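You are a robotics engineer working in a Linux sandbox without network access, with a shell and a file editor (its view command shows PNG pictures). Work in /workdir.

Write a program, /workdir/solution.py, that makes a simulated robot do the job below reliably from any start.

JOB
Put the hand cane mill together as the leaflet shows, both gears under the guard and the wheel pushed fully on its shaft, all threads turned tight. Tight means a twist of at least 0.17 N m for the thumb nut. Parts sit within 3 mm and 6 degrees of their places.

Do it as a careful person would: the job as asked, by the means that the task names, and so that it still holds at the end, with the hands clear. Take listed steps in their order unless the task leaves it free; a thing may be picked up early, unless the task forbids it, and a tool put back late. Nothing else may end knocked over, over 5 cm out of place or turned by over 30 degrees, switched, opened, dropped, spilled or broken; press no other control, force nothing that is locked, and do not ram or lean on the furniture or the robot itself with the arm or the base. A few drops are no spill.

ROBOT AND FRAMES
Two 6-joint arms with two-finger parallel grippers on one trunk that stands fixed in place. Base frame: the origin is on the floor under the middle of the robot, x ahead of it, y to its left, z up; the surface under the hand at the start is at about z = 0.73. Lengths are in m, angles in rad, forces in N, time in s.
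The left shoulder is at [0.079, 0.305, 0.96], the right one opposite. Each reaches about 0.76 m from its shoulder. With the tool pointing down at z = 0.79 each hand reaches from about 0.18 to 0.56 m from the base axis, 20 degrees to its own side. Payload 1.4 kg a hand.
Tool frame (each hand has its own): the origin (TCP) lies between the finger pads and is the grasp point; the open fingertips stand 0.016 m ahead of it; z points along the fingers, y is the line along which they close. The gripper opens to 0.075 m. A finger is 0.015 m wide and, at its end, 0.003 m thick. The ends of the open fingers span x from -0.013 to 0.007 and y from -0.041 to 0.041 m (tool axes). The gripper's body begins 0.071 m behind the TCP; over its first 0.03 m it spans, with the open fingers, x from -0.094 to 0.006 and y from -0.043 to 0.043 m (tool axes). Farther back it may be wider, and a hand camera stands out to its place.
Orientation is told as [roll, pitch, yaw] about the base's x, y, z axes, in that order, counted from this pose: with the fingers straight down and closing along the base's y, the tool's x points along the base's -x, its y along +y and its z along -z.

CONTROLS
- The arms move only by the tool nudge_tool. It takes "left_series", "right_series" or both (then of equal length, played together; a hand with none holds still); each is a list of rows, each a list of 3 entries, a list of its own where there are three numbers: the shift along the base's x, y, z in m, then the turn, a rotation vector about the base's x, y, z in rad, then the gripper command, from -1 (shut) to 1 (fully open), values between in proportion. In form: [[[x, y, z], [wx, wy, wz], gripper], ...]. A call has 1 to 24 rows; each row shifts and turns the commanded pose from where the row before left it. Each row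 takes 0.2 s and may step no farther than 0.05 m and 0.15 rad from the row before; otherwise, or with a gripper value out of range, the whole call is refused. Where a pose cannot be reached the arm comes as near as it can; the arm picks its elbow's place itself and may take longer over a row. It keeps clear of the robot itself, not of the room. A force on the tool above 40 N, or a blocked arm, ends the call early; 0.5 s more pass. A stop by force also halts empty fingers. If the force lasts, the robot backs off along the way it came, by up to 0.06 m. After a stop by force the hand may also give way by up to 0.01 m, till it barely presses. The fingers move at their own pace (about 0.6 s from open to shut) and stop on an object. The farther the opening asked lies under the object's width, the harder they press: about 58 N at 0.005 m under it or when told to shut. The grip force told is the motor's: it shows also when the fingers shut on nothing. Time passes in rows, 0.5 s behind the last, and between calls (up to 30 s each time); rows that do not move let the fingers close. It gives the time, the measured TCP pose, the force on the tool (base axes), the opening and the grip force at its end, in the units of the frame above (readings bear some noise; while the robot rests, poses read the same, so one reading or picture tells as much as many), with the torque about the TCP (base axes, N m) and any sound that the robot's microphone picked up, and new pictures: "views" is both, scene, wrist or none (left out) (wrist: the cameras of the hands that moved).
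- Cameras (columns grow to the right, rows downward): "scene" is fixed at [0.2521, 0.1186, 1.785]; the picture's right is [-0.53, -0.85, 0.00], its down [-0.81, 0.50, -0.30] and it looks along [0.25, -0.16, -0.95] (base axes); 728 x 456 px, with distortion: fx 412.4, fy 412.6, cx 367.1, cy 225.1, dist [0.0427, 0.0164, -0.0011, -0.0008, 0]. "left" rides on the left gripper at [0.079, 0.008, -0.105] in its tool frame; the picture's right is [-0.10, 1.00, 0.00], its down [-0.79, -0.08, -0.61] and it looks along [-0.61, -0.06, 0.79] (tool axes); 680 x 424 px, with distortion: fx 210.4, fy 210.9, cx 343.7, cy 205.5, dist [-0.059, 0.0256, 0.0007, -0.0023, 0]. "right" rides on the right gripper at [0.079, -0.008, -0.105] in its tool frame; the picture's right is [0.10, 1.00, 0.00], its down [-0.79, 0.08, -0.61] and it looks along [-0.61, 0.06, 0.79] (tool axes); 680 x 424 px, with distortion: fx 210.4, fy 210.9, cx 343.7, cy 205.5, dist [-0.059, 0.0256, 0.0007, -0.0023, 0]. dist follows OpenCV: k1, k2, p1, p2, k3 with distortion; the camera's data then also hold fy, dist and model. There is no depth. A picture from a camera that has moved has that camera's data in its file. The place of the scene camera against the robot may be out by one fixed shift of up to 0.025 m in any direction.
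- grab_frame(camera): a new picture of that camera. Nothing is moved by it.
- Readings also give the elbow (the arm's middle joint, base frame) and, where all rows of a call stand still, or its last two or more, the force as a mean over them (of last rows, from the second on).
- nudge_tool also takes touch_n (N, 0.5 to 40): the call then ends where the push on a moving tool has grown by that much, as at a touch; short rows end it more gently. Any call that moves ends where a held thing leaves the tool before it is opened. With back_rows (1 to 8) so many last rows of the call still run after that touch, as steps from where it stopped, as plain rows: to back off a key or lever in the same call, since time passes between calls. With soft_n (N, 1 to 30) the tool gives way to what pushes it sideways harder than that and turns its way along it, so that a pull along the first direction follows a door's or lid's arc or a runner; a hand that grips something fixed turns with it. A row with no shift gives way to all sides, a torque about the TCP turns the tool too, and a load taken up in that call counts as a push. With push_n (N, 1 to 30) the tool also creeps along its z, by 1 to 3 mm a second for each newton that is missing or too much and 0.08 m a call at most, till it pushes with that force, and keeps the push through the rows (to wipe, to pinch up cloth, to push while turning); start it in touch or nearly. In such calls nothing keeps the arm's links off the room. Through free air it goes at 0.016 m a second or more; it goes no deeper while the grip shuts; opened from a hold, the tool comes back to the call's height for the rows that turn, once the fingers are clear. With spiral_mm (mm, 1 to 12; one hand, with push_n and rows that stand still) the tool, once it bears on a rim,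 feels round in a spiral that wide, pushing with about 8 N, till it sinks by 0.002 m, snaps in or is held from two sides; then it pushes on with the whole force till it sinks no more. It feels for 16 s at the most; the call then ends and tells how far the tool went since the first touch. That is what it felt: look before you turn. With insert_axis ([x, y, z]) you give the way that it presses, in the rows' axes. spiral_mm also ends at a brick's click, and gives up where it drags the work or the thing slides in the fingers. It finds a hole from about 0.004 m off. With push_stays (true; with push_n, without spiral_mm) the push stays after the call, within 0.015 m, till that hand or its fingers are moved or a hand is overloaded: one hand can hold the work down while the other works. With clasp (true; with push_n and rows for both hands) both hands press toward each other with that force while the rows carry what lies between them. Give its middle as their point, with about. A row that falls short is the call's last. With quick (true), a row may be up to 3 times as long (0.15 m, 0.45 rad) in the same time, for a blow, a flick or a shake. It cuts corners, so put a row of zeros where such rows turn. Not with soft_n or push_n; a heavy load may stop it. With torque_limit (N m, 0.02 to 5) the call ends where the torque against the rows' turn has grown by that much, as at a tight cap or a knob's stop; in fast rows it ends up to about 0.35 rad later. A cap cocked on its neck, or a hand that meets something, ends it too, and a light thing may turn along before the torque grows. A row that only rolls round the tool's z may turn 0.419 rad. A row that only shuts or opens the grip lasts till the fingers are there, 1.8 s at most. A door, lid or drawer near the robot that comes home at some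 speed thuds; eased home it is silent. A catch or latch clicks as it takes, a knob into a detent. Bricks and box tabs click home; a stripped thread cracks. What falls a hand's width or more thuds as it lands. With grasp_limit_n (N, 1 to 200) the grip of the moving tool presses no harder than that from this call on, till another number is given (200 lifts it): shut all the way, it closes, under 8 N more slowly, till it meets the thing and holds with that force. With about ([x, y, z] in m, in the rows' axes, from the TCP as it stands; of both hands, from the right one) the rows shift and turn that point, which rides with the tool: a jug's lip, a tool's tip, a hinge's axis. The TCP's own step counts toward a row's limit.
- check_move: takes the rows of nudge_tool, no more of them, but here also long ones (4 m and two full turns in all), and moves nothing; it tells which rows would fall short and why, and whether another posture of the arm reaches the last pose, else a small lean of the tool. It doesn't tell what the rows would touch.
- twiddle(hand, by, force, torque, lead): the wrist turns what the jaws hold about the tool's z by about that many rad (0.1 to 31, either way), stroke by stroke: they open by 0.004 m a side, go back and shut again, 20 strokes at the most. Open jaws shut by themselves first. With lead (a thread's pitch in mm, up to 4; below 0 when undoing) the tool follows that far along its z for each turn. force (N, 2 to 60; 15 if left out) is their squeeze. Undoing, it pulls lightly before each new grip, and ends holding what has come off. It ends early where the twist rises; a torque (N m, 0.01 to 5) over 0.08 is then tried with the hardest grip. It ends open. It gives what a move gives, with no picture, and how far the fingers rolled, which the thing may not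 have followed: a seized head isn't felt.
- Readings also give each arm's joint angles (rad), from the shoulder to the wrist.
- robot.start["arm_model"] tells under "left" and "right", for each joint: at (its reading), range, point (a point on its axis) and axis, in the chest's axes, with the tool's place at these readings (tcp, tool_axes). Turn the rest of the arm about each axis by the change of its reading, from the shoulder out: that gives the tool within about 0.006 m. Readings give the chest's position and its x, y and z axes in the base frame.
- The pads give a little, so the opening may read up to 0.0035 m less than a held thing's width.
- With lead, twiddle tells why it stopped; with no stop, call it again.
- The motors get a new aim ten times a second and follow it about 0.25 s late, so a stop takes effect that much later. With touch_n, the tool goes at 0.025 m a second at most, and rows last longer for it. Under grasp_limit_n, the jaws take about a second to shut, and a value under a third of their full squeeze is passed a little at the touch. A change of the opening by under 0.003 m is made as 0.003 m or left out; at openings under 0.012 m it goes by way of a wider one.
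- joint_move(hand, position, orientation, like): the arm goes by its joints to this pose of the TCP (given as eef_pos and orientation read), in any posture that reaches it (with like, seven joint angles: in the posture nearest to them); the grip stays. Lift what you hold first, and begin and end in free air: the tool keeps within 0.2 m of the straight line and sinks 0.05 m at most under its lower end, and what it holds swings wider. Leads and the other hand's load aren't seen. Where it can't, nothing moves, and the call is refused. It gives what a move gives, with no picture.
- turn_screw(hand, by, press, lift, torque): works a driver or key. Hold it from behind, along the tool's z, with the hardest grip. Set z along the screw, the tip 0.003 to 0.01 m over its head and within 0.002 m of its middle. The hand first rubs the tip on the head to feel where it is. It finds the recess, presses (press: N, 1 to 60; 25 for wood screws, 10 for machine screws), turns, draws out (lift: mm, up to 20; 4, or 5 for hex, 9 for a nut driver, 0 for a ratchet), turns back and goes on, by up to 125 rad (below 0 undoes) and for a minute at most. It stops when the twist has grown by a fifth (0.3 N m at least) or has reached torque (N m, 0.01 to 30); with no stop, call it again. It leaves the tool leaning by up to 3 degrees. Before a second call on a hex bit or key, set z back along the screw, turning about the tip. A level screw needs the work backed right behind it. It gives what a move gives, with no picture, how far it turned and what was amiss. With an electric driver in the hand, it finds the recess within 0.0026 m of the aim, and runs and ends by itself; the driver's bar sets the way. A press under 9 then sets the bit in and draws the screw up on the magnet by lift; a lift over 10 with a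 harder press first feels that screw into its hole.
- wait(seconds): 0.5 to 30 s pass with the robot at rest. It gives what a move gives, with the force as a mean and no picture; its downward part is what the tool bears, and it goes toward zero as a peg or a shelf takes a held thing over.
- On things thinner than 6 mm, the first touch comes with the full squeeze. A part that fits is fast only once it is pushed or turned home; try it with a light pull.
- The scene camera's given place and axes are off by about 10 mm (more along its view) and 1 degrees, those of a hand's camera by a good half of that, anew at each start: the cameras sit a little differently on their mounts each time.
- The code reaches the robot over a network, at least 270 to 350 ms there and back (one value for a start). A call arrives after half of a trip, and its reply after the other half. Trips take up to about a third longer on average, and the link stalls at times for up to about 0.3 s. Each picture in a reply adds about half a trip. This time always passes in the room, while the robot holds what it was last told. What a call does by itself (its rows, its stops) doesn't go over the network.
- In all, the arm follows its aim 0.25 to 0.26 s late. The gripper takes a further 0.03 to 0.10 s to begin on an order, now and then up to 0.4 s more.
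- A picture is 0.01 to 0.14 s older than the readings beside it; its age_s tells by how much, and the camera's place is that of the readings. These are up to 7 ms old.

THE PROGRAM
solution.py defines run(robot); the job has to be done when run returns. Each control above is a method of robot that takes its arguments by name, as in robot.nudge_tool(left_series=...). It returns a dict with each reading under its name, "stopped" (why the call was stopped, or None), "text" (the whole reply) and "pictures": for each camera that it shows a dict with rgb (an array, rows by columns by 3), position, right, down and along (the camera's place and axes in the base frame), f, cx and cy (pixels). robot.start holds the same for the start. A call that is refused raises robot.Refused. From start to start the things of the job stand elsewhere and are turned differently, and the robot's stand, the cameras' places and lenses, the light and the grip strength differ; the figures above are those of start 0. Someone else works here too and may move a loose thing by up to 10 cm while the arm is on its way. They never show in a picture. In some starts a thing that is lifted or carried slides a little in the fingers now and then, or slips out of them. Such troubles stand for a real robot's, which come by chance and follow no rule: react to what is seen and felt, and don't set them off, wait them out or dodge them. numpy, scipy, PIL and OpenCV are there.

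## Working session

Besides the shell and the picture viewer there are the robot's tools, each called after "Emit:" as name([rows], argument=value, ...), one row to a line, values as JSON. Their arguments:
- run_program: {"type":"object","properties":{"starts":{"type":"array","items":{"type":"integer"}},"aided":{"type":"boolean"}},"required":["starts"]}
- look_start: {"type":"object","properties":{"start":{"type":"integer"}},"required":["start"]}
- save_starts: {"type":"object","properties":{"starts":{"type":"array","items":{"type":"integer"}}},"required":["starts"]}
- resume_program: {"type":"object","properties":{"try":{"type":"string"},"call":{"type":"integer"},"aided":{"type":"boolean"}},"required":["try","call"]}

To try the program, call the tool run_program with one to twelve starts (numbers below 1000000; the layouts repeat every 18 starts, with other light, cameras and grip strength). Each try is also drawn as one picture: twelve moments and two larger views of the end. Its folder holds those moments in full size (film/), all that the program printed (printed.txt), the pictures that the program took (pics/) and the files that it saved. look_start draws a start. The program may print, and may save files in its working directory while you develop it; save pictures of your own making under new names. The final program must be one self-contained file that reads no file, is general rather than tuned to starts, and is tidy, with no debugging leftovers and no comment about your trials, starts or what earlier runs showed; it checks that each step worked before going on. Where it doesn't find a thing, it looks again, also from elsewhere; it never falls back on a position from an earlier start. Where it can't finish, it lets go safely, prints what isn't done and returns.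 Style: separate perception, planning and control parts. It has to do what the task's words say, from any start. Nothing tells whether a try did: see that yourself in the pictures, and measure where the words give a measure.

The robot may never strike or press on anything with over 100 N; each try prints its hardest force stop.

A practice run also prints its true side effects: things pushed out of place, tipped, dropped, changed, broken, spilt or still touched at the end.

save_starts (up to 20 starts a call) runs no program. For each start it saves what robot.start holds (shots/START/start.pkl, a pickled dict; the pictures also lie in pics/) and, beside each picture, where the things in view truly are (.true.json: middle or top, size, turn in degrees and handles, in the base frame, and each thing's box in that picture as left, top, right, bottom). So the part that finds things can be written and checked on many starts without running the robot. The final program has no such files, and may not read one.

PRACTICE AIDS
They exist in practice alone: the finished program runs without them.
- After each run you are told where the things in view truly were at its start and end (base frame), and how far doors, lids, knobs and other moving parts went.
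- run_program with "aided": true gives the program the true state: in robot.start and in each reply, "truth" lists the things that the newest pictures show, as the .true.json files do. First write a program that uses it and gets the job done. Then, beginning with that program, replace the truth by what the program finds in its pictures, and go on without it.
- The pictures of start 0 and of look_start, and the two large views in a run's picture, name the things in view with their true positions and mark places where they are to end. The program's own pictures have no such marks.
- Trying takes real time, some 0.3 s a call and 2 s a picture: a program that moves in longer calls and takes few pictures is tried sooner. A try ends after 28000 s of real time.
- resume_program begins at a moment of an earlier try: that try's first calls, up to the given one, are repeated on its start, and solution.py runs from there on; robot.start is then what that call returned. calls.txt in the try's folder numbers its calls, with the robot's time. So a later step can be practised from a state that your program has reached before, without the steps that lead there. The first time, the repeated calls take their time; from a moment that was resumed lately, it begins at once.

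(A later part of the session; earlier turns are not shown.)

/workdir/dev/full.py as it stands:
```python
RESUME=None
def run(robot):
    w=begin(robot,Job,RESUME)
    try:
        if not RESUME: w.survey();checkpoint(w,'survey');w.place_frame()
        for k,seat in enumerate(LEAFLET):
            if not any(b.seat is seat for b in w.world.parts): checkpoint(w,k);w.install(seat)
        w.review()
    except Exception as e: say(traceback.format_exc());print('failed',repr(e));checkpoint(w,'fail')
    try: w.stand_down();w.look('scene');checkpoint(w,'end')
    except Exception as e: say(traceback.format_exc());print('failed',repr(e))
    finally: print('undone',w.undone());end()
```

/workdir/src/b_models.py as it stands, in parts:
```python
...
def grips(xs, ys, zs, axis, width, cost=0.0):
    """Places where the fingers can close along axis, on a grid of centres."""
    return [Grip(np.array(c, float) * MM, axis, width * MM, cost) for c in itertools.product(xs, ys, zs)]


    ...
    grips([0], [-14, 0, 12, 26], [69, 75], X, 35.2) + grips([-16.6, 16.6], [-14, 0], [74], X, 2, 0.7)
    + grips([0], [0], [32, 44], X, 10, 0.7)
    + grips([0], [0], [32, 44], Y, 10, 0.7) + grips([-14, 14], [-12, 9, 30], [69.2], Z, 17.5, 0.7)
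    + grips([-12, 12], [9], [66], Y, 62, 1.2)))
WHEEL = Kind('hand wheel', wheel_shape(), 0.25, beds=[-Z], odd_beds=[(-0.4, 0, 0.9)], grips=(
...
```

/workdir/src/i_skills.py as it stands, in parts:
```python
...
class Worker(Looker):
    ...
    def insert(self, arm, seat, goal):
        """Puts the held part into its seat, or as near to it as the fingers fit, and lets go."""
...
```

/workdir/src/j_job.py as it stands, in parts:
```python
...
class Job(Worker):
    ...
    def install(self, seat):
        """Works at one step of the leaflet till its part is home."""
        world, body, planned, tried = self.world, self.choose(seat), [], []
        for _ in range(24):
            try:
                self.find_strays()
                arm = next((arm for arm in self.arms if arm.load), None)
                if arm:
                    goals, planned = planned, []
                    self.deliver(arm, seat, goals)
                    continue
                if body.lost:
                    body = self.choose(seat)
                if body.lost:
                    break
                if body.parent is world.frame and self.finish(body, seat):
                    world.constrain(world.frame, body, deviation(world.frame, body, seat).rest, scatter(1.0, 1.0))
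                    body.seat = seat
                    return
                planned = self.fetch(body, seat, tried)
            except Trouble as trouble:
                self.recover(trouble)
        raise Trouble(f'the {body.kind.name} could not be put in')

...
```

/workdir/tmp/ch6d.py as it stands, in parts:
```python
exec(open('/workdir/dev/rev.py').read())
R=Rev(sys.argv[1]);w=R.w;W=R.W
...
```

```bash
cd /workdir && (timeout 560 python tmp/routes.py 10 -41 "range(15)" 2 3 4 5 6 7 8 9 > tmp/r1.txt 2>&1 &) ; timeout 560 python tmp/routes.py 10 -41 "range(15)" 10 11 12 13 14 15 16 17 > tmp/r2.txt 2>&1; sleep 10; cat tmp/r1.txt tmp/r2.txt | cut -c8-
```

```text
2 [345. -45.] room36 jui:LL6.2/34 hal:R2.5/12 hal:L2.6/18 sho:L1.2 dou:R0.8 dou:L0.9 lon:R0.4 hal:R1.9/15 hal:L2.8/15 top:R0.9 thu:R0.6 thu:L0.5 fee:L4.2/7 gea:LR6.9 han:R1.1 t19
3 [345. -45.] room28 jui:L4.5/34 hal:R2.1/12 hal:LL6.6 sho:L1.6 dou:R0.8 dou:L0.9 lon:R0.4 hal:R1.9/15 hal:L2.8/15 top:R1.0 thu:R0.6 thu:L0.5 fee:LL9.4 gea:LL6.9 han:R3.7 t15
4 [345. 105.] room14 jui:LL7.7/34 hal:R2.1/12 hal:L2.1/18 sho:L2.9/8 dou:R0.8 dou:L0.8 lon:R0.4 hal:R1.9/15 hal:L2.8/15 top:RL4.4 thu:RL3.8 thu:L0.5 fee:LRL12.1 gea:LL7.0 han:R4.7 t23
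5 [345.  90.] room24 jui:LL6.1/34 hal:R2.1/12 hal:L3.4/18 sho:L1.7 dou:R0.8 dou:L0.8 lon:R0.4 hal:R1.9/15 hal:L2.8/15 top:RL4.3 thu:RL3.8 thu:L0.3 fee:LL9.8 gea:LL6.8 han:R0.8 t12
6 [345. -45.] room36 jui:L4.5/34 hal:R2.1/12 hal:L2.3/12 sho:L1.5 dou:R0.8 dou:L0.9 lon:R0.4 hal:R1.9/15 hal:L2.8/15 top:R1.3 thu:R0.6 thu:L0.5 fee:inf gea:LR6.9 han:R1.5 t5
7 [345.  90.] room24 jui:LL6.1/34 hal:R2.1/12 hal:L2.8/18 sho:L1.7 dou:R0.8 dou:L0.8 lon:R0.4 hal:R1.9/15 hal:L2.8/15 top:RL4.3 thu:RL3.8 thu:L0.3 fee:LL8.9 gea:LL6.8 han:R0.8 t11
8 [345. -45.] room36 jui:L4.5/34 hal:R2.1/12 hal:L4.7/18 sho:L1.3 dou:R0.8 dou:L0.9 lon:R0.4 hal:R1.9/15 hal:L2.8/15 top:R1.1 thu:R0.6 thu:L0.5 fee:LL8.1 gea:LR7.0 han:R3.7 t8
9 [345.  90.] room24 jui:LL6.1/34 hal:R2.1/12 hal:L2.1/18 sho:L1.7 dou:R0.8 dou:L0.8 lon:R0.4 hal:R1.9/15 hal:L2.8/15 top:RL4.3 thu:RL3.8 thu:L0.3 fee:LL10.0 gea:LL6.8 han:R0.8 t16
10 [345.  90.] room36 jui:LL7.4/34 hal:R2.1/12 hal:L3.4/18 sho:L2.6/8 dou:R0.8 dou:L0.8 lon:R0.4 hal:R1.9/15 hal:L2.8/15 top:RL4.4 thu:RL3.8 thu:L0.4 fee:LRL11.5 gea:LL7.0 han:R4.7 t30
11 [345.  90.] room36 jui:LL6.5/34 hal:R2.1/12 hal:L2.1/18 sho:L1.9 dou:R0.8 dou:L0.8 lon:R0.4 hal:R1.9/15 hal:L2.8/15 top:RL4.4 thu:RL3.8 thu:L0.3 fee:LRL10.0 gea:LL7.0 han:R1.3 t20
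12 [345.  90.] room36 jui:LL6.4/34 hal:R2.1/12 hal:L2.2/18 sho:L2.7/8 dou:R0.8 dou:L0.8 lon:R0.4 hal:R1.9/15 hal:L2.8/15 top:RL4.4 thu:RL3.8 thu:L0.3 fee:LR8.6/7 gea:LL6.9 han:R1.4 t15
13 [345.  90.] room36 jui:LL6.7/34 hal:R2.1/12 hal:L2.9/18 sho:L2.6/8 dou:R0.8 dou:L0.8 lon:R0.4 hal:R1.9/15 hal:L2.8/15 top:RL4.4 thu:RL3.8 thu:L0.3 fee:LRL10.9 gea:LL6.9 han:R1.6 t24
14 [345.  90.] room30 jui:LL7.8/34 hal:R2.5/18 hal:LL6.7 sho:L3.0/8 dou:R0.8 dou:L0.8 lon:R0.4 hal:R1.9/15 hal:L2.8/15 top:RL4.4 thu:RL3.8 thu:L0.6 fee:LRL10.3 gea:LL7.0 han:R5.1 t21
15 [345.  90.] room36 jui:LL6.5/34 hal:R2.1/12 hal:L1.5 sho:L2.0 dou:R0.8 dou:L0.8 lon:R0.4 hal:R1.9/15 hal:L2.8/15 top:RL4.5 thu:RL3.8 thu:L0.3 fee:inf gea:LL7.0 han:R1.2 t9
16 [345.  90.] room14 jui:LL8.0/34 hal:R2.1/12 hal:L3.8/18 sho:L7.0/8 dou:R0.8 dou:L0.8 lon:R0.4 hal:R1.9/15 hal:L2.8/15 top:RL4.3 thu:RL3.8 thu:L0.9 fee:L3.1/7 gea:LL6.9 han:R1.7 t11
17 [345.  90.] room36 jui:LL6.4/34 hal:R2.1/12 hal:L2.1/18 sho:L1.6 dou:R0.8 dou:L0.8 lon:R0.4 hal:R1.9/15 hal:L2.8/15 top:RL4.4 thu:RL3.8 thu:L0.3 fee:inf gea:LL7.0 han:R1.2 t14
```

```bash
cd /workdir && python - <<'EOF'
import sys;sys.path.insert(0,'/workdir/dev');from ed import *
f='src/b_models.py'
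sub(f,"""    + grips([0], [0], [32, 44], X, 10, 0.7)
    + grips([0], [0], [32, 44], Y, 10, 0.7) + grips([-14, 14], [-12, 9, 30], [69.2], Z, 17.5, 0.7)
    + grips([-12, 12], [9], [66], Y, 62, 1.2)))""","""    + grips([0], [0], [32, 44], X, 10, 0.7) + grips([0], [0], [32, 44], Y, 10, 0.7)
    + grips([-14, 14], [-12, 9, 30], [69.2], Z, 17.5, 0.7) + grips([-12, 12], [9], [66], Y, 62, 1.2)))""")
sub('src/j_job.py',"for _ in range(24):","for _ in range(32):")
EOF
python dev/build.py dev/wrap.py dev/full.py
cat dev/wrap.py
```

```text
3001 lines
import pickle,time,os,sys,traceback
np.set_printoptions(precision=1,suppress=True,linewidth=200)
U6=np.r_[[1e3]*3,[1/DEG]*3]
class Log:
    rows=[];text=None;calls=0;truth=None;worker=None;t0=time.time();depth=0
def say(*a): print(Log.calls,' '*Log.depth,*a,file=Log.text,flush=True)
class Spy:
    def __init__(s,robot,start=None): s.r=robot;s.start=start or robot.start;s.Refused=robot.Refused
    def __getattr__(s,n):
        def f(**k):
            Log.calls+=1;r=getattr(s.r,n)(**k)
            if r.get('truth'): Log.truth=r['truth'];Log.carry=bool(Log.worker) and Log.worker.arms[0].tool.load>1;moved(r['truth'])
            if n!='grab_frame':
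                Log.rows.append(dict(call=Log.calls,kind=n,args=k,reply={a:b for a,b in r.items() if a!='pictures' and (a!='text' or r['stopped'] or n!='nudge_tool')}))
                snd=[l for l in r['text'].split('\n') if 'sound' in l.lower() or 'heard' in l.lower()]
                snd+=[l for l in r['text'].split('\n') if 'out of reach' in l]
                if r['stopped'] or snd or n!='nudge_tool': say('!!',n,r['stopped'],snd,r.get('fingers rolled',''))
            else: Log.pic=r['pictures']
            return r
        return f
def state(w):
    W=w.world;N=W.estimate.nodes;ix=lambda n:None if n is None else N.index(n)
    plain=lambda o,skip:{k:v for k,v in vars(o).items() if k not in skip}
    return dict(P=W.estimate.covariance.copy(),fl=dict(W.finger_looks),
      nodes=[dict(plain(n,('estimate','chain','parent','kind','seat','rows')),**({} if isinstance(n,Tool) else dict(parent=ix(n.parent))),**(dict(seat=None if n.seat is None else [s is n.seat for s in LEAFLET].index(True)) if isinstance(n,Body) else {})) for n in N],
      arms=[dict(aim=a.aim,goal=a.goal,trim=a.trim,grip=a.grip,held_width=a.held_width,dropped=a.dropped) for a in w.arms])
def restore(w,s):
    W=w.world;N=W.estimate.nodes;W.finger_looks=dict(s['fl'])
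    if 'P' in s: W.estimate.covariance=s['P'].copy()
    for n,d in zip(N,s['nodes']):
        d=dict(d)
        if 'parent' in d: d['parent']=None if d['parent'] is None else N[d['parent']]
        if d.get('seat') is not None: d['seat']=LEAFLET[d['seat']]
        vars(n).update(d)
        if isinstance(n,Tool) and not s.get('old'): n.chain.adjust(n.errors[0])
    for a,d in zip(w.arms,s['arms']): vars(a).update(d)
def truth_rel(w):
    T=Log.truth or [];f=[t for t in T if t['name']=='cane mill frame']
    if not f: return ''
    f=f[0];TF=flat_pose(*f['centre'][:2],TABLE,f['yaw']*DEG)
    return ' '.join(f"{t['name'].split()[-2][:3]}{(apply(inv(TF),t['centre'])*1e3).round().astype(int)}t{t['tilt']}" for t in T if t is not f and norm(apply(inv(TF),t['centre'])[:2])<.125)+f" F{f['centre'][:2]}{f['yaw']}"
def checkpoint(w,tag):
    say('TRUTH',truth_rel(w))
    pickle.dump(dict(state=state(w),calls=Log.calls,start=Log.start),open(f'ck_{tag}.pkl','wb'));say('CHECKPOINT',tag,'call',Log.calls,'t',int(time.time()-Log.t0),'cpu',int(time.process_time()))
def nm(a):
    if isinstance(a,Body): return a.kind.name.replace(' ','_')+str(Log.worker.world.bodies.index(a))
    if isinstance(a,Arm): return a.side
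    if isinstance(a,Leg): return f'{a.arm.side} w{a.width*1e3:.0f} g{a.grasp[:3,3]*1e3} z{(a.grasp[:3,2]*100).round().astype(int)} '+('slanted' if a.slanted else 'seat' if a.goal.rest is not None else f'to {a.goal.way[-1][:3,3]*1e3}')
    if isinstance(a,Seat): return a.kind.name
    if isinstance(a,Fit): return f'fit {a.score:.2f}/{a.count}'
    if isinstance(a,np.ndarray): return str(a*1e3) if a.size<7 else ''
    return f'{a:.4g}' if isinstance(a,float) else str(a) if isinstance(a,(str,int)) else ''
def trace(cls,name,after=None,quiet=False):
    f=getattr(cls,name)
    def g(self,*a,**k):
        if not quiet: say(name,*[nm(x) for x in a])
        Log.depth+=1
        try: r=f(self,*a,**k)
        except Trouble as e: say('TROUBLE',name,e);raise
        finally: Log.depth-=1
        if after: after(self,r,*a,**k)
        return r
    setattr(cls,name,g)
def after_look(w,fits,name,shifts=None,data=None):
    s=state(w);del s['P']
    Log.rows.append(dict(call=Log.calls if data is None else 0,kind='look',name=name,state=s,truth=Log.truth,meta={k:v for k,v in (data or Log.pic[name]).items() if k!='rgb'}))
    B=w.world.bodies
    say('look',name,' '.join(f"{'*' if shifts and b in shifts else ''}{b.kind.name[:3]}{B.index(b)}:{f.score*100:.0f}/{f.count}{'L' if b.lost else ''}{'U' if b.held and b.unsure else ''}" for b,f in fits.items() if f.count>=20 or shifts and b in shifts))
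_play=play
def play(aims,**k):
    try: _play(aims,**k)
    finally:
        r=next(iter(aims)).reply
        for a,rows in aims.items(): say(' >',a.side[0],len(rows),'p',a.tool.pose[:3,3]*1e3,'lag',a.lag()*1e3,rotvec(a.chain.tool(a.goal)[:3,:3]@a.chain.tool(a.tool.q)[:3,:3].T)/DEG,'F',np.array(r[a.side+'_ft_force']),'w %.1f'%(a.tool.opening*1e3))
if not getattr(Worker,'traced',0):
    Worker.traced=1
    trace(Looker,'look',after_look,True)
    trace(World,'search',lambda w,r,b,*a:say(' ->',*[nm(f)+str(apply(f.pose,b.kind.shape.middle)*1e3) for f in r[:3]]))
    trace(World,'adopt')
    _tri=World.triangulate
    def tri(w,b,shots):
        L=b.local;_tri(w,b,shots);say('triangulate',step_between(L,b.local)*U6)
    World.triangulate=tri
    trace(Router,'first_leg',lambda s,r:say('route',''.join('LR'[h[0]] for h in s.hops),'%.1f'%s.cost),True)
    trace(Job,'examine',lambda s,r,*a:say('OFF',r.shift*1e3,'%.1f'%(r.turn/DEG)))
    for cls in (Looker,Worker,Job):
        for n,f in list(vars(cls).items()):
            if callable(f) and n not in('look','use','goals','spots','choose','watch','__init__','spot','examine','_hunches','find_strays','undone') and not isinstance(f,staticmethod): trace(cls,n,lambda s,r,*a,**k:r is not None and not isinstance(r,(tuple,dict,list,np.ndarray)) and not callable(r) and say(' =',nm(r) or r))
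def moved(T):
    """Logs things that jump while no hand holds them."""
    W=Log.worker.world if Log.worker else None
    held=[middle_of(b) for b in W.parts if b.held] if W else []
    for t in T:
        c=np.array(t['centre']);old=Log.seen.setdefault(t['name'],[])
        d=[norm(c-o) for o in old];many={'half bearing':4,'double bearing':2,'thumb nut':2}.get(t['name'],1)
        if not d or (min(d)>.004 and len(old)<many): old.append(c);continue
        k=int(np.argmin(d))
        if d[k]>.004 and not any(norm(c-h)<.04 for h in held) and not Log.carry: say('MOVED',t['name'],old[k]*1e3,c*1e3,'tilt',t['tilt'])
        if many==1 or d[k]<=.004: old[k]=c
        else: old.append(c)
Log.seen={};Log.carry=False
def begin(robot,cls,resume=None):
    Log.text=open('log.txt','w');Log.truth=robot.start.get('truth')
    ck=resume and pickle.load(open(resume,'rb'))
    Log.start=ck['start'] if ck else robot.start
    w=Log.worker=cls(Spy(robot,Log.start))
    if ck: restore(w,ck['state']);Log.calls=ck['calls']
    return w
def end():
    pickle.dump(dict(rows=Log.rows,start={k:v for k,v in Log.start.items()}),open('log.pkl','wb'));say('END t',int(time.time()-Log.t0),'cpu',int(time.process_time()))
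```

Emit:
run_program(starts=[6,17,11,13,19,21,22,32], aided=true)

```text
start 6: the program ran to its end; ended at 3085 s after 1264 calls; force stops 0; side effects: none; picture: runs/023_start6/film.png
truly, at the start (base frame, m): cane mill frame middle [0.502, -0.082, 0.809], turned 107.0 degrees; juice pan middle [0.672, 0.314, 0.746], turned -96.0 degrees; half bearing middle [0.566, 0.072, 0.742], turned -82.0 degrees; double bearing middle [0.471, 0.233, 0.759], turned -96.0 degrees; half bearing middle [0.477, 0.297, 0.748], turned -96.0 degrees; half bearing middle [0.465, -0.311, 0.748], turned -84.0 degrees; double bearing middle [0.472, -0.375, 0.759], turned -84.0 degrees; half bearing middle [0.479, -0.44, 0.748], turned -84.0 degrees; short roller middle [0.557, 0.306, 0.767], turned 174.0 degrees; long roller middle [0.553, -0.394, 0.767], turned -174.0 degrees; gear guard middle [0.674, 0.177, 0.808], turned -96.0 degrees; mill top plate middle [0.677, -0.474, 0.747], turned 6.0 degrees; hand wheel middle [0.666, -0.331, 0.765], turned 66.0 degrees; feed chute middle [0.729, -0.019, 0.743], turned -60.0 degrees; thumb nut middle [0.483, 0.362, 0.749], turned -96.0 degrees; thumb nut middle [0.486, -0.505, 0.749], turned -84.0 degrees
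truly, at the end (base frame, m): cane mill frame middle [0.346, -0.046, 0.809], turned -42.0 degrees; juice pan middle [0.347, -0.046, 0.756], turned -42.0 degrees; half bearing middle [0.386, -0.081, 0.784], turned -41.0 degrees; double bearing middle [0.386, -0.081, 0.819], turned -41.0 degrees; short roller middle [0.341, -0.042, 0.796], turned -131.0 degrees; long roller middle [0.351, -0.05, 0.842], turned -131.0 degrees; gear guard middle [0.289, 0.005, 0.818], turned -42.0 degrees; mill top plate middle [0.346, -0.046, 0.878], turned -41.0 degrees; hand wheel middle [0.418, -0.109, 0.842], turned 48.0 degrees; feed chute middle [0.306, -0.092, 0.785], turned -42.0 degrees; thumb nut middle [0.29, -0.029, 0.888], turned -176.0 degrees; thumb nut middle [0.401, -0.063, 0.888], turned 128.0 degrees; tea cup middle [0.48, 0.658, 0.771], turned 176.0 degrees; second mill tray middle [0.588, -0.398, 0.749], turned -84.0 degrees; tea cup middle [0.428, 0.71, 0.771], turned 145.0 degrees; tea tray middle [0.48, 0.71, 0.752], turned 180.0 degrees
Trying again: the fingers met something on their way to the feed chute.
Trying again: the fingers met something on their way to the hand wheel.
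Trying again: the hand wheel is not where it was.
undone []

start 17: the program ran to its end; ended at 1567 s after 883 calls; force stops 0; side effects: none; picture: runs/023_start17/film.png
truly, at the start (base frame, m): cane mill frame middle [0.513, 0.048, 0.809], turned 179.0 degrees; juice pan middle [0.685, 0.407, 0.746], turned -88.0 degrees; half bearing middle [0.499, 0.234, 0.748], turned -88.0 degrees; double bearing middle [0.496, 0.299, 0.759], turned -88.0 degrees; half bearing middle [0.494, 0.364, 0.748], turned -88.0 degrees; half bearing middle [0.48, -0.18, 0.748], turned -90.0 degrees; double bearing middle [0.479, -0.245, 0.759], turned -90.0 degrees; half bearing middle [0.479, -0.31, 0.748], turned -90.0 degrees; short roller middle [0.572, 0.383, 0.767], turned -178.0 degrees; long roller middle [0.558, -0.273, 0.767], turned 180.0 degrees; gear guard middle [0.706, 0.272, 0.808], turned -88.0 degrees; mill top plate middle [0.671, -0.366, 0.747], turned 0.0 degrees; hand wheel middle [0.677, -0.223, 0.765], turned 60.0 degrees; feed chute middle [0.661, 0.164, 0.743], turned -11.0 degrees; thumb nut middle [0.491, 0.429, 0.749], turned -88.0 degrees; thumb nut middle [0.478, -0.375, 0.749], turned -90.0 degrees
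truly, at the end (base frame, m): cane mill frame middle [0.345, 0.092, 0.809], turned -40.0 degrees; juice pan middle [0.344, 0.093, 0.756], turned 139.0 degrees; double bearing middle [0.305, 0.127, 0.819], turned -40.0 degrees; double bearing middle [0.386, 0.058, 0.819], turned -40.0 degrees; short roller middle [0.341, 0.096, 0.796], turned -130.0 degrees; long roller middle [0.352, 0.087, 0.842], turned -130.0 degrees; gear guard middle [0.706, 0.272, 0.808], turned -88.0 degrees; mill top plate middle [0.346, 0.092, 0.878], turned 140.0 degrees; hand wheel middle [0.677, -0.223, 0.765], turned 60.0 degrees; feed chute middle [0.661, 0.164, 0.743], turned -11.0 degrees; thumb nut middle [0.491, 0.429, 0.749], turned -88.0 degrees; thumb nut middle [0.401, 0.076, 0.894], turned -147.0 degrees; second mill tray middle [0.592, -0.281, 0.749], turned -90.0 degrees; first mill tray middle [0.608, 0.339, 0.749], turned -88.0 degrees
Trying again: the half bearing is not where it was.
Trying again: a move ended early (stopped in row 5 (left hand): the held thing left the tool; the commanded pose is now the measured one).
Trying again: a move ended early (stopped in row 6 (right hand): the held thing left the tool; the commanded pose is now the measured one).
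Trying again: a move ended early (stopped in row 6 (left hand): the held thing left the tool; the commanded pose is now the measured one).
Trying again: the left arm finds no free way.
failed Trouble('the thumb nut could not be put in')
undone ['thumb nut', 'thumb nut', 'feed chute', 'gear guard', 'hand wheel']

start 11: the program ran to its end; ended at 2840 s after 1197 calls; force stops 0; side effects: none; picture: runs/023_start11/film.png
truly, at the start (base frame, m): cane mill frame middle [0.489, 0.087, 0.809], turned 117.0 degrees; juice pan middle [0.688, 0.455, 0.746], turned -89.0 degrees; half bearing middle [0.519, 0.283, 0.748], turned 9.0 degrees; double bearing middle [0.498, 0.351, 0.759], turned -89.0 degrees; half bearing middle [0.496, 0.416, 0.748], turned -89.0 degrees; half bearing middle [0.479, -0.129, 0.748], turned -91.0 degrees; double bearing middle [0.478, -0.194, 0.759], turned -91.0 degrees; half bearing middle [0.477, -0.259, 0.748], turned -91.0 degrees; short roller middle [0.575, 0.433, 0.767], turned -179.0 degrees; long roller middle [0.557, -0.223, 0.767], turned 179.0 degrees; gear guard middle [0.707, 0.319, 0.808], turned -89.0 degrees; mill top plate middle [0.669, -0.317, 0.747], turned -1.0 degrees; hand wheel middle [0.677, -0.174, 0.765], turned 59.0 degrees; feed chute middle [0.671, 0.211, 0.749], turned 62.0 degrees; thumb nut middle [0.495, 0.481, 0.749], turned -89.0 degrees; thumb nut middle [0.476, -0.324, 0.749], turned -91.0 degrees
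truly, at the end (base frame, m): cane mill frame middle [0.345, 0.088, 0.809], turned -41.0 degrees; juice pan middle [0.344, 0.09, 0.756], turned 138.0 degrees; half bearing middle [0.305, 0.123, 0.784], turned 139.0 degrees; double bearing middle [0.305, 0.124, 0.819], turned 139.0 degrees; half bearing middle [0.305, 0.124, 0.854], turned 139.0 degrees; double bearing middle [0.385, 0.053, 0.819], turned -41.0 degrees; short roller middle [0.34, 0.093, 0.796], turned -131.0 degrees; long roller middle [0.35, 0.084, 0.842], turned -131.0 degrees; gear guard middle [0.287, 0.14, 0.818], turned -42.0 degrees; mill top plate middle [0.346, 0.088, 0.878], turned 139.0 degrees; hand wheel middle [0.417, 0.025, 0.842], turned 49.0 degrees; feed chute middle [0.305, 0.043, 0.785], turned -41.0 degrees; thumb nut middle [0.289, 0.105, 0.888], turned -6.0 degrees; thumb nut middle [0.401, 0.071, 0.888], turned 50.0 degrees; first mill tray middle [0.61, 0.388, 0.749], turned -89.0 degrees
Trying again: the top plate is not where it was.
undone []

start 13: the program ran to its end; ended at 3466 s after 1316 calls; force stops 0; side effects: none; picture: runs/023_start13/film.png
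truly, at the start (base frame, m): cane mill frame middle [0.503, 0.094, 0.809], turned 75.0 degrees; juice pan middle [0.685, 0.505, 0.746], turned -90.0 degrees; half bearing middle [0.559, 0.255, 0.742], turned -147.0 degrees; double bearing middle [0.492, 0.405, 0.759], turned -90.0 degrees; half bearing middle [0.492, 0.47, 0.748], turned -90.0 degrees; half bearing middle [0.481, -0.09, 0.748], turned -92.0 degrees; double bearing middle [0.479, -0.155, 0.759], turned -92.0 degrees; half bearing middle [0.477, -0.22, 0.748], turned -92.0 degrees; short roller middle [0.571, 0.486, 0.767], turned 180.0 degrees; long roller middle [0.557, -0.185, 0.767], turned 178.0 degrees; gear guard middle [0.7, 0.368, 0.808], turned -90.0 degrees; mill top plate middle [0.668, -0.281, 0.747], turned -2.0 degrees; hand wheel middle [0.677, -0.138, 0.765], turned 58.0 degrees; feed chute middle [0.705, 0.281, 0.749], turned 75.0 degrees; thumb nut middle [0.492, 0.535, 0.749], turned -90.0 degrees; thumb nut middle [0.475, -0.285, 0.749], turned -92.0 degrees
truly, at the end (base frame, m): cane mill frame middle [0.345, 0.091, 0.809], turned -40.0 degrees; juice pan middle [0.344, 0.091, 0.756], turned -41.0 degrees; half bearing middle [0.386, 0.057, 0.854], turned -40.0 degrees; short roller middle [0.34, 0.095, 0.796], turned 50.0 degrees; long roller middle [0.351, 0.087, 0.842], turned -130.0 degrees; gear guard middle [0.286, 0.14, 0.818], turned -40.0 degrees; mill top plate middle [0.344, 0.091, 0.878], turned 140.0 degrees; hand wheel middle [0.419, 0.03, 0.842], turned 50.0 degrees; feed chute middle [0.306, 0.044, 0.785], turned -40.0 degrees; thumb nut middle [0.289, 0.107, 0.888], turned 9.0 degrees; thumb nut middle [0.401, 0.075, 0.888], turned 157.0 degrees;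 first mill tray middle [0.605, 0.44, 0.749], turned -90.0 degrees; scrap tray middle [0.038, -0.723, 0.731], turned -88.0 degrees
Trying again: the short roller is not where it was.
Trying again: the fingers met something on their way to the thumb nut.
undone []

start 19: the program ran to its end; ended at 3225 s after 1281 calls; force stops 4, the hardest at 43 N; side effects: none; picture: runs/023_start19/film.png
truly, at the start (base frame, m): cane mill frame middle [0.559, 0.022, 0.809], turned -63.0 degrees; juice pan middle [0.623, 0.415, 0.746], turned -87.0 degrees; half bearing middle [0.441, 0.239, 0.748], turned -87.0 degrees; double bearing middle [0.437, 0.304, 0.759], turned -87.0 degrees; half bearing middle [0.433, 0.369, 0.748], turned -87.0 degrees; half bearing middle [0.432, -0.196, 0.748], turned -91.0 degrees; double bearing middle [0.43, -0.261, 0.759], turned -91.0 degrees; half bearing middle [0.429, -0.326, 0.748], turned -91.0 degrees; short roller middle [0.511, 0.389, 0.767], turned -177.0 degrees; long roller middle [0.509, -0.29, 0.767], turned 179.0 degrees; gear guard middle [0.647, 0.28, 0.808], turned -87.0 degrees; mill top plate middle [0.621, -0.385, 0.747], turned -1.0 degrees; hand wheel middle [0.629, -0.242, 0.765], turned 59.0 degrees; feed chute middle [0.524, 0.246, 0.775], turned -87.0 degrees; thumb nut middle [0.429, 0.434, 0.749], turned -87.0 degrees; thumb nut middle [0.428, -0.391, 0.749], turned -91.0 degrees
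truly, at the end (base frame, m): cane mill frame middle [0.347, 0.088, 0.809], turned -41.0 degrees; juice pan middle [0.345, 0.089, 0.756], turned 138.0 degrees; half bearing middle [0.306, 0.124, 0.784], turned 139.0 degrees; double bearing middle [0.307, 0.124, 0.819], turned 139.0 degrees; half bearing middle [0.307, 0.124, 0.854], turned -41.0 degrees; double bearing middle [0.387, 0.054, 0.819], turned -41.0 degrees; short roller middle [0.341, 0.093, 0.796], turned -131.0 degrees; long roller middle [0.352, 0.085, 0.842], turned -131.0 degrees; gear guard middle [0.289, 0.139, 0.818], turned -41.0 degrees; mill top plate middle [0.347, 0.088, 0.878], turned 138.0 degrees; hand wheel middle [0.419, 0.026, 0.842], turned 49.0 degrees; feed chute middle [0.306, 0.043, 0.785], turned -41.0 degrees; thumb nut middle [0.291, 0.105, 0.888], turned 86.0 degrees; thumb nut middle [0.402, 0.071, 0.888], turned -145.0 degrees; first mill tray middle [0.55, 0.345, 0.749], turned -86.0 degrees; second mill tray middle [0.543, -0.298, 0.749], turned -91.0 degrees
Trying again: a move ended early (stopped in row 5 (left hand): the force on the tool passed its limit at 40 N (the readings are from after the stop); the commanded pose is now the measured one).
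Trying again: a move ended early (stopped in row 5 (left hand): the force on the tool passed its limit at 41 N (the readings are from after the stop); the commanded pose is now the measured one).
Trying again: a move ended early (stopped in row 4 (left hand): the force on the tool passed its limit at 43 N (the readings are from after the stop); the commanded pose is now the measured one).
Trying again: a move ended early (stopped in row 5 (left hand): the force on the tool passed its limit at 42 N (the readings are from after the stop); the commanded pose is now the measured one).
Trying again: a move ended early (stopped in row 6 (left hand): the held thing left the tool; the commanded pose is now the measured one).
Trying again: the gear guard is not where it was.
undone []

start 21: the program ran to its end; ended at 2810 s after 1151 calls; force stops 0; side effects: none; picture: runs/023_start21/film.png
truly, at the start (base frame, m): cane mill frame middle [0.525, 0.016, 0.809], turned 70.0 degrees; juice pan middle [0.685, 0.405, 0.746], turned -90.0 degrees; half bearing middle [0.509, 0.172, 0.742], turned -93.0 degrees; double bearing middle [0.492, 0.305, 0.759], turned -90.0 degrees; half bearing middle [0.492, 0.37, 0.748], turned -90.0 degrees; half bearing middle [0.47, -0.202, 0.748], turned -86.0 degrees; double bearing middle [0.474, -0.266, 0.759], turned -86.0 degrees; half bearing middle [0.479, -0.331, 0.748], turned -86.0 degrees; short roller middle [0.571, 0.386, 0.767], turned 180.0 degrees; long roller middle [0.555, -0.288, 0.767], turned -176.0 degrees; gear guard middle [0.7, 0.268, 0.808], turned -90.0 degrees; mill top plate middle [0.676, -0.372, 0.747], turned 4.0 degrees; hand wheel middle [0.67, -0.229, 0.765], turned 64.0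 degrees; feed chute middle [0.658, 0.207, 0.752], turned 105.0 degrees; thumb nut middle [0.492, 0.435, 0.749], turned -90.0 degrees; thumb nut middle [0.484, -0.396, 0.749], turned -86.0 degrees
truly, at the end (base frame, m): cane mill frame middle [0.342, -0.047, 0.809], turned -41.0 degrees; juice pan middle [0.342, -0.049, 0.756], turned 139.0 degrees; half bearing middle [0.302, -0.012, 0.854], turned 139.0 degrees; half bearing middle [0.382, -0.082, 0.784], turned -41.0 degrees; short roller middle [0.336, -0.043, 0.796], turned -131.0 degrees; long roller middle [0.347, -0.051, 0.842], turned -131.0 degrees; gear guard middle [0.284, 0.004, 0.818], turned -41.0 degrees; mill top plate middle [0.342, -0.047, 0.878], turned -41.0 degrees; hand wheel middle [0.415, -0.109, 0.842], turned 49.0 degrees; feed chute middle [0.302, -0.093, 0.785], turned -41.0 degrees; thumb nut middle [0.286, -0.03, 0.888], turned 175.0 degrees; thumb nut middle [0.398, -0.064, 0.888], turned -147.0 degrees; first mill tray middle [0.605, 0.34, 0.749], turned -90.0 degrees; second mill tray middle [0.59, -0.293, 0.749], turned -86.0 degrees
undone []

start 22: the program ran to its end; ended at 2923 s after 1292 calls; force stops 10, the hardest at 49 N; side effects: none; picture: runs/023_start22/film.png
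truly, at the start (base frame, m): cane mill frame middle [0.491, 0.203, 0.809], turned -14.0 degrees; juice pan middle [0.679, 0.559, 0.746], turned -87.0 degrees; half bearing middle [0.494, 0.385, 0.748], turned -87.0 degrees; double bearing middle [0.491, 0.45, 0.759], turned -87.0 degrees; half bearing middle [0.488, 0.515, 0.748], turned -87.0 degrees; half bearing middle [0.47, -0.029, 0.748], turned -88.0 degrees; double bearing middle [0.472, -0.094, 0.759], turned -88.0 degrees; half bearing middle [0.475, -0.159, 0.748], turned -88.0 degrees; short roller middle [0.566, 0.535, 0.767], turned -177.0 degrees; long roller middle [0.552, -0.119, 0.767], turned -178.0 degrees; gear guard middle [0.7, 0.423, 0.808], turned -87.0 degrees; mill top plate middle [0.67, -0.207, 0.747], turned 2.0 degrees; hand wheel middle [0.67, -0.064, 0.765], turned 62.0 degrees; feed chute middle [0.687, 0.209, 0.743], turned 11.0 degrees; thumb nut middle [0.485, 0.58, 0.749], turned -87.0 degrees; thumb nut middle [0.477, -0.224, 0.749], turned -88.0 degrees
truly, at the end (base frame, m): cane mill frame middle [0.394, 0.165, 0.809], turned -8.0 degrees; juice pan middle [0.391, 0.164, 0.756], turned -8.0 degrees; half bearing middle [0.341, 0.173, 0.784], turned 172.0 degrees; double bearing middle [0.491, 0.45, 0.759], turned -87.0 degrees; half bearing middle [0.488, 0.515, 0.748], turned -87.0 degrees; half bearing middle [0.446, 0.158, 0.784], turned -8.0 degrees; double bearing middle [0.374, 0.144, 0.761], turned 34.0 degrees; half bearing middle [0.475, -0.159, 0.748], turned -88.0 degrees; short roller middle [0.566, 0.535, 0.767], turned -177.0 degrees; long roller middle [0.553, -0.119, 0.767], turned -178.0 degrees; gear guard middle [0.701, 0.423, 0.808], turned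 -87.0 degrees; mill top plate middle [0.67, -0.207, 0.747], turned 2.0 degrees; hand wheel middle [0.67, -0.064, 0.765], turned 62.0 degrees; feed chute middle [0.687, 0.209, 0.743], turned 11.0 degrees; thumb nut middle [0.485, 0.58, 0.749], turned -87.0 degrees; thumb nut middle [0.478, -0.224, 0.749], turned -88.0 degrees
 (stopped in row 3 (left hand): the force on the tool passed its limit at 48 N (the readings are from after the stop); the commanded pose is now the measured one).
Trying again: a move ended early (stopped in row 5 (left hand): the force on the tool passed its limit at 48 N (the readings are from after the stop); the commanded pose is now the measured one).
Trying again: a move ended early (stopped in row 5 (left hand): the force on the tool passed its limit at 43 N (the readings are from after the stop); the commanded pose is now the measured one).
Trying again: a move ended early (stopped in row 3 (left hand): the force on the tool passed its limit at 49 N (the readings are from after the stop); the commanded pose is now the measured one).
Trying again: a move ended early (stopped in row 5 (left hand): the force on the tool passed its limit at 46 N (the readings are from after the stop); the commanded pose is now the measured one).
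Trying again: a move ended early (stopped in row 3 (left hand): the force on the tool passed its limit at 45 N (the readings are from after the stop); the commanded pose is now the measured one).
Trying again: a move ended early (stopped in row 6 (left hand): the force on the tool passed its limit at 49 N (the readings are from after the stop); the commanded pose is now the measured one).
Trying again: a move ended early (stopped in row 3 (left hand): the force on the tool passed its limit at 43 N (the readings are from after the stop); the commanded pose is now the measured one).
Trying again: the double bearing is not to be found.
Trying again: a move ended early (stopped in row 6 (left hand): the force on the tool passed its limit at 41 N (the readings are from after the stop); the commanded pose is now the measured one).
Trying again: the left arm has not got where it was sent.
Trying again: the left arm cannot reach there.
Trying again: a move ended early (stopped in row 5 (left hand): the force on the tool passed its limit at 42 N (the readings are from after the stop); the commanded pose is now the measured one).
Trying again: the half bearing is not to be found.
Trying again: the double bearing is not to be found.
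Trying again: the half bearing is not to be found.
failed Trouble('the half bearing could not be put in')
undone ['half bearing', 'short roller', 'double bearing', 'double bearing', 'long roller', 'half bearing', 'half bearing', 'top plate', 'thumb nut', 'thumb nut', 'feed chute', 'gear guard', 'hand wheel']

start 32: the program ran to its end; ended at 3023 s after 1205 calls; force stops 0; side effects: none; picture: runs/023_start32/film.png
truly, at the start (base frame, m): cane mill frame middle [0.503, 0.186, 0.809], turned 8.0 degrees; juice pan middle [0.685, 0.544, 0.746], turned -89.0 degrees; half bearing middle [0.557, 0.351, 0.748], turned 73.0 degrees; double bearing middle [0.493, 0.442, 0.759], turned -89.0 degrees; half bearing middle [0.493, 0.507, 0.748], turned -89.0 degrees; half bearing middle [0.492, -0.04, 0.748], turned -90.0 degrees; double bearing middle [0.492, -0.105, 0.759], turned -90.0 degrees; half bearing middle [0.492, -0.17, 0.748], turned -90.0 degrees; short roller middle [0.571, 0.524, 0.767], turned -179.0 degrees; long roller middle [0.571, -0.133, 0.767], turned 180.0 degrees; gear guard middle [0.702, 0.408, 0.808], turned -89.0 degrees; mill top plate middle [0.685, -0.225, 0.747], turned 0.0 degrees; hand wheel middle [0.69, -0.082, 0.765], turned 60.0 degrees; feed chute middle [0.689, 0.317, 0.749], turned 61.0 degrees; thumb nut middle [0.492, 0.572, 0.749], turned -89.0 degrees; thumb nut middle [0.492, -0.235, 0.749], turned -90.0 degrees
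truly, at the end (base frame, m): cane mill frame middle [0.345, 0.089, 0.809], turned -41.0 degrees; juice pan middle [0.344, 0.091, 0.756], turned 138.0 degrees; half bearing middle [0.305, 0.124, 0.784], turned -41.0 degrees; double bearing middle [0.305, 0.124, 0.819], turned -41.0 degrees; half bearing middle [0.305, 0.124, 0.854], turned 139.0 degrees; double bearing middle [0.385, 0.054, 0.819], turned -41.0 degrees; short roller middle [0.339, 0.093, 0.796], turned -131.0 degrees; long roller middle [0.35, 0.085, 0.842], turned 49.0 degrees; gear guard middle [0.287, 0.14, 0.818], turned -41.0 degrees; mill top plate middle [0.345, 0.09, 0.878], turned 139.0 degrees; hand wheel middle [0.418, 0.026, 0.842], turned 49.0 degrees; feed chute middle [0.304, 0.044, 0.785], turned -41.0 degrees; thumb nut middle [0.289, 0.106, 0.888], turned -167.0 degrees; thumb nut middle [0.4, 0.072, 0.888], turned 122.0 degrees; first mill tray middle [0.606, 0.478, 0.749], turned -89.0 degrees; scrap tray middle [0.038, -0.673, 0.731], turned -88.0 degrees
Trying again: the juice pan is not where it was.
undone []
```

```bash
cd /workdir; grep -n "TROUBLE\|CHECKPOINT\|MOVED\|!!" runs/023_start22/log.txt | cut -c1-200 | head -40
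```

```text
27:14  CHECKPOINT survey call 14 t 66 cpu 16
173:82  CHECKPOINT 0 call 82 t 236 cpu 52
200:101     MOVED juice pan [678. 560. 783.] [339. 419. 771.] tilt 4
237:127     MOVED juice pan [339. 424. 779.] [417. 185. 781.] tilt 1
260:145       MOVED juice pan [372. 132. 763.] [368. 128. 761.] tilt 4
277:156     MOVED juice pan [368. 128. 760.] [359. 118. 760.] tilt 4
280:158     MOVED juice pan [359. 118. 760.] [352. 111. 759.] tilt 4
283:160     MOVED juice pan [352. 111. 759.] [349. 107. 759.] tilt 4
307:179     MOVED juice pan [348. 106. 759.] [346. 104. 756.] tilt 0
336:199  CHECKPOINT 1 call 199 t 390 cpu 76
359:214     MOVED half bearing [470. -28. 786.] [388.  71. 894.] tilt 1
393:244       MOVED half bearing [387.  70. 796.] [387.  70. 784.] tilt 0
403:246  CHECKPOINT 2 call 246 t 454 cpu 84
430:264     MOVED half bearing [386.  71. 897.] [306. 141. 895.] tilt 0
478:309     TROUBLE insert the half bearing is not in the hand as it was
479:309    TROUBLE deliver the half bearing is not in the hand as it was
484:310     MOVED half bearing [387.  70. 805.] [437. 200. 803.] tilt 0
597:399     TROUBLE insert the half bearing is not in the hand as it was
598:399    TROUBLE deliver the half bearing is not in the hand as it was
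603:400     MOVED half bearing [437. 200. 803.] [347. 269. 803.] tilt 4
686:458       MOVED half bearing [307. 140. 801.] [307. 140. 784.] tilt 0
706:470     TROUBLE examine the half bearing is not in its seat
707:470    TROUBLE finish the half bearing is not in its seat
810:517     MOVED double bearing [472. -93. 794.] [287. 154. 920.] tilt 8
811:518     MOVED double bearing [287. 154. 920.] [303. 142. 890.] tilt 0
819:524      !! nudge_tool stopped in row 3 (left hand): the force on the tool passed its limit at 48 N (the readings are from after the stop); the commanded pose is now the measured one [] 
821:524      TROUBLE _enter a move ended early (stopped in row 3 (left hand): the force on the tool passed its limit at 48 N (the readings are from after the stop); the commanded pose is now the measu
825:527     TROUBLE insert a move ended early (stopped in row 3 (left hand): the force on the tool passed its limit at 48 N (the readings are from after the stop); the commanded pose is now the measur
826:527    TROUBLE deliver a move ended early (stopped in row 3 (left hand): the force on the tool passed its limit at 48 N (the readings are from after the stop); the commanded pose is now the measur
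839:536     MOVED double bearing [491. 450. 759.] [339. 380. 757.] tilt 1
842:538     !! nudge_tool stopped in row 5 (left hand): the force on the tool passed its limit at 48 N (the readings are from after the stop); the commanded pose is now the measured one [] 
844:538     TROUBLE set_down a move ended early (stopped in row 5 (left hand): the force on the tool passed its limit at 48 N (the readings are from after the stop); the commanded pose is now the meas
845:538    TROUBLE deliver a move ended early (stopped in row 5 (left hand): the force on the tool passed its limit at 48 N (the readings are from after the stop); the commanded pose is now the measur
858:547     MOVED double bearing [472. -93. 794.] [328. -47. 814.] tilt 2
859:548     MOVED double bearing [328. -47. 814.] [334. -55. 761.] tilt 5
865:553     !! nudge_tool stopped in row 5 (left hand): the force on the tool passed its limit at 43 N (the readings are from after the stop); the commanded pose is now the measured one [] 
867:553     TROUBLE set_down a move ended early (stopped in row 5 (left hand): the force on the tool passed its limit at 43 N (the readings are from after the stop); the commanded pose is now the meas
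868:553    TROUBLE deliver a move ended early (stopped in row 5 (left hand): the force on the tool passed its limit at 43 N (the readings are from after the stop); the commanded pose is now the measur
1013:624     MOVED double bearing [328. -47. 814.] [339. -63. 820.] tilt 0
1019:626     MOVED double bearing [303. 141. 893.] [301. 145. 890.] tilt 1
```

```bash
cd /workdir && grep -n "TROUBLE\|CHECKPOINT\|MOVED\|!!" runs/023_start17/log.txt | cut -c1-170 | grep -v "MOVED.*\(half\|double\|roller\|pan\|plate\)" | head -60; grep -n "TROUBLE\|CHECKPOINT\|!!" runs/023_start19/log.txt | cut -c1-170 | head -50
```

```text
27:14  CHECKPOINT survey call 14 t 66 cpu 17
87:49     MOVED cane mill frame [386.  54. 814.] [384.  54. 810.] tilt 0
158:96  CHECKPOINT 0 call 96 t 250 cpu 48
282:181  CHECKPOINT 1 call 181 t 363 cpu 65
366:244  CHECKPOINT 2 call 244 t 446 cpu 73
377:249      TROUBLE close_on the half bearing is not where it was
378:249     TROUBLE pick the half bearing is not where it was
379:249    TROUBLE fetch the half bearing is not where it was
504:332  CHECKPOINT 3 call 332 t 568 cpu 90
569:377  CHECKPOINT 4 call 377 t 634 cpu 103
646:431  CHECKPOINT 5 call 431 t 709 cpu 111
671:447     !! nudge_tool stopped in row 5 (left hand): the held thing left the tool; the commanded pose is now the measured one [] 
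673:447     TROUBLE insert a move ended early (stopped in row 5 (left hand): the held thing left the tool; the commanded pose is now the measured one)
674:447    TROUBLE deliver a move ended early (stopped in row 5 (left hand): the held thing left the tool; the commanded pose is now the measured one)
753:495  CHECKPOINT 6 call 495 t 797 cpu 122
829:549  CHECKPOINT 7 call 549 t 879 cpu 135
848:563     !! nudge_tool stopped in row 6 (right hand): the held thing left the tool; the commanded pose is now the measured one [] 
850:563     TROUBLE pick a move ended early (stopped in row 6 (right hand): the held thing left the tool; the commanded pose is now the measured one)
851:563    TROUBLE fetch a move ended early (stopped in row 6 (right hand): the held thing left the tool; the commanded pose is now the measured one)
931:613  CHECKPOINT 8 call 613 t 967 cpu 147
951:627     !! nudge_tool stopped in row 6 (left hand): the held thing left the tool; the commanded pose is now the measured one [] 
953:627     TROUBLE pick a move ended early (stopped in row 6 (left hand): the held thing left the tool; the commanded pose is now the measured one)
954:627    TROUBLE fetch a move ended early (stopped in row 6 (left hand): the held thing left the tool; the commanded pose is now the measured one)
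1029:672  CHECKPOINT 9 call 672 t 1043 cpu 158
1135:748  CHECKPOINT 10 call 748 t 1137 cpu 169
1160:764     MOVED thumb nut [ 478. -375.  759.] [332. -60. 777.] tilt 0
1198:792     MOVED thumb nut [331. -61. 782.] [402.  76. 920.] tilt 0
1242:826     TROUBLE tighten the left arm finds no free way
1243:826    TROUBLE finish the left arm finds no free way
1252:828     TROUBLE tighten the left arm finds no free way
1253:828    TROUBLE finish the left arm finds no free way
1262:830     TROUBLE tighten the left arm finds no free way
1263:830    TROUBLE finish the left arm finds no free way
1272:832     TROUBLE tighten the left arm finds no free way
1273:832    TROUBLE finish the left arm finds no free way
1282:834     TROUBLE tighten the left arm finds no free way
1283:834    TROUBLE finish the left arm finds no free way
1292:836     TROUBLE tighten the left arm finds no free way
1293:836    TROUBLE finish the left arm finds no free way
1302:838     TROUBLE tighten the left arm finds no free way
1303:838    TROUBLE finish the left arm finds no free way
1312:840     TROUBLE tighten the left arm finds no free way
1313:840    TROUBLE finish the left arm finds no free way
1322:842     TROUBLE tighten the left arm finds no free way
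1323:842    TROUBLE finish the left arm finds no free way
1332:844     TROUBLE tighten the left arm finds no free way
1333:844    TROUBLE finish the left arm finds no free way
1342:846     TROUBLE tighten the left arm finds no free way
1343:846    TROUBLE finish the left arm finds no free way
1352:848     TROUBLE tighten the left arm finds no free way
1353:848    TROUBLE finish the left arm finds no free way
1362:850     TROUBLE tighten the left arm finds no free way
1363:850    TROUBLE finish the left arm finds no free way
1372:852     TROUBLE tighten the left arm finds no free way
1373:852    TROUBLE finish the left arm finds no free way
1382:854     TROUBLE tighten the left arm finds no free way
1383:854    TROUBLE finish the left arm finds no free way
1392:856     TROUBLE tighten the left arm finds no free way
1393:856    TROUBLE finish the left arm finds no free way
1402:858     TROUBLE tighten the left arm finds no free way
27:14  CHECKPOINT survey call 14 t 69 cpu 19
100:56  CHECKPOINT 0 call 56 t 185 cpu 38
186:119     !! nudge_tool stopped in row 5 (left hand): the force on the tool passed its limit at 40 N (the readings are from after the stop); the commanded pose is now t
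188:119     TROUBLE push a move ended early (stopped in row 5 (left hand): the force on the tool passed its limit at 40 N (the readings are from after the stop); the comm
189:119    TROUBLE finish a move ended early (stopped in row 5 (left hand): the force on the tool passed its limit at 40 N (the readings are from after the stop); the com
230:140     !! nudge_tool stopped in row 5 (left hand): the force on the tool passed its limit at 41 N (the readings are from after the stop); the commanded pose is now t
232:140     TROUBLE push a move ended early (stopped in row 5 (left hand): the force on the tool passed its limit at 41 N (the readings are from after the stop); the comm
233:140    TROUBLE finish a move ended early (stopped in row 5 (left hand): the force on the tool passed its limit at 41 N (the readings are from after the stop); the com
253:153     !! nudge_tool stopped in row 4 (left hand): the force on the tool passed its limit at 43 N (the readings are from after the stop); the commanded pose is now t
255:153     TROUBLE push a move ended early (stopped in row 4 (left hand): the force on the tool passed its limit at 43 N (the readings are from after the stop); the comm
256:153    TROUBLE finish a move ended early (stopped in row 4 (left hand): the force on the tool passed its limit at 43 N (the readings are from after the stop); the com
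276:166     !! nudge_tool stopped in row 5 (left hand): the force on the tool passed its limit at 42 N (the readings are from after the stop); the commanded pose is now t
278:166     TROUBLE push a move ended early (stopped in row 5 (left hand): the force on the tool passed its limit at 42 N (the readings are from after the stop); the comm
279:166    TROUBLE finish a move ended early (stopped in row 5 (left hand): the force on the tool passed its limit at 42 N (the readings are from after the stop); the com
354:210  CHECKPOINT 1 call 210 t 402 cpu 71
433:268  CHECKPOINT 2 call 268 t 473 cpu 78
506:320  CHECKPOINT 3 call 320 t 539 cpu 85
568:362  CHECKPOINT 4 call 362 t 610 cpu 99
646:420  CHECKPOINT 5 call 420 t 688 cpu 106
720:475  CHECKPOINT 6 call 475 t 767 cpu 113
791:527  CHECKPOINT 7 call 527 t 841 cpu 124
849:565  CHECKPOINT 8 call 565 t 892 cpu 130
912:607  CHECKPOINT 9 call 607 t 951 cpu 135
1015:680  CHECKPOINT 10 call 680 t 1041 cpu 145
1134:771     !! twiddle None [] 5.498
1145:782     !! twiddle None [] 4.904
1156:793     !! twiddle None [] 6.999
1166:803     !! twiddle None [] 6.999
1177:814     !! twiddle the arm has no room for the strokes [] 1.798
1186:823     !! twiddle the arm has no room for the strokes [] 4.957
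1197:834     !! twiddle the arm has no room for the strokes [] 4.957
1208:845     !! twiddle the twist at the wrist rose to the torque asked for [] 2.548
1219:856     !! twiddle the arm has no room for the strokes [] 1.798
1230:867     !! twiddle the arm has no room for the strokes [] 1.815
1241:878     !! twiddle the grip shut on nothing [] 2.81
1252:889     !! twiddle the grip shut on nothing [] 1.134
1263:900     !! twiddle the twist at the wrist rose to the torque asked for [] 1.274
1271:905  CHECKPOINT 11 call 905 t 1654 cpu 166
1345:962     !! twiddle None [] 6.999
1354:971     !! twiddle None [] 6.999
1364:981     !! twiddle None [] 6.999
1375:992     !! twiddle None [] 6.999
1386:1003     !! twiddle None [] 6.999
1397:1014     !! twiddle the twist at the wrist rose to the torque asked for [] 5.236
1406:1023     !! twiddle the twist at the wrist rose to the torque asked for [] 3.281
1414:1028  CHECKPOINT 12 call 1028 t 1988 cpu 177
1435:1041     !! nudge_tool stopped in row 6 (left hand): the held thing left the tool; the commanded pose is now the measured one [] 
1437:1041     TROUBLE pick a move ended early (stopped in row 6 (left hand): the held thing left the tool; the commanded pose is now the measured one)
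1438:1041    TROUBLE fetch a move ended early (stopped in row 6 (left hand): the held thing left the tool; the commanded pose is now the measured one)
1574:1130  CHECKPOINT 13 call 1130 t 2130 cpu 201
```

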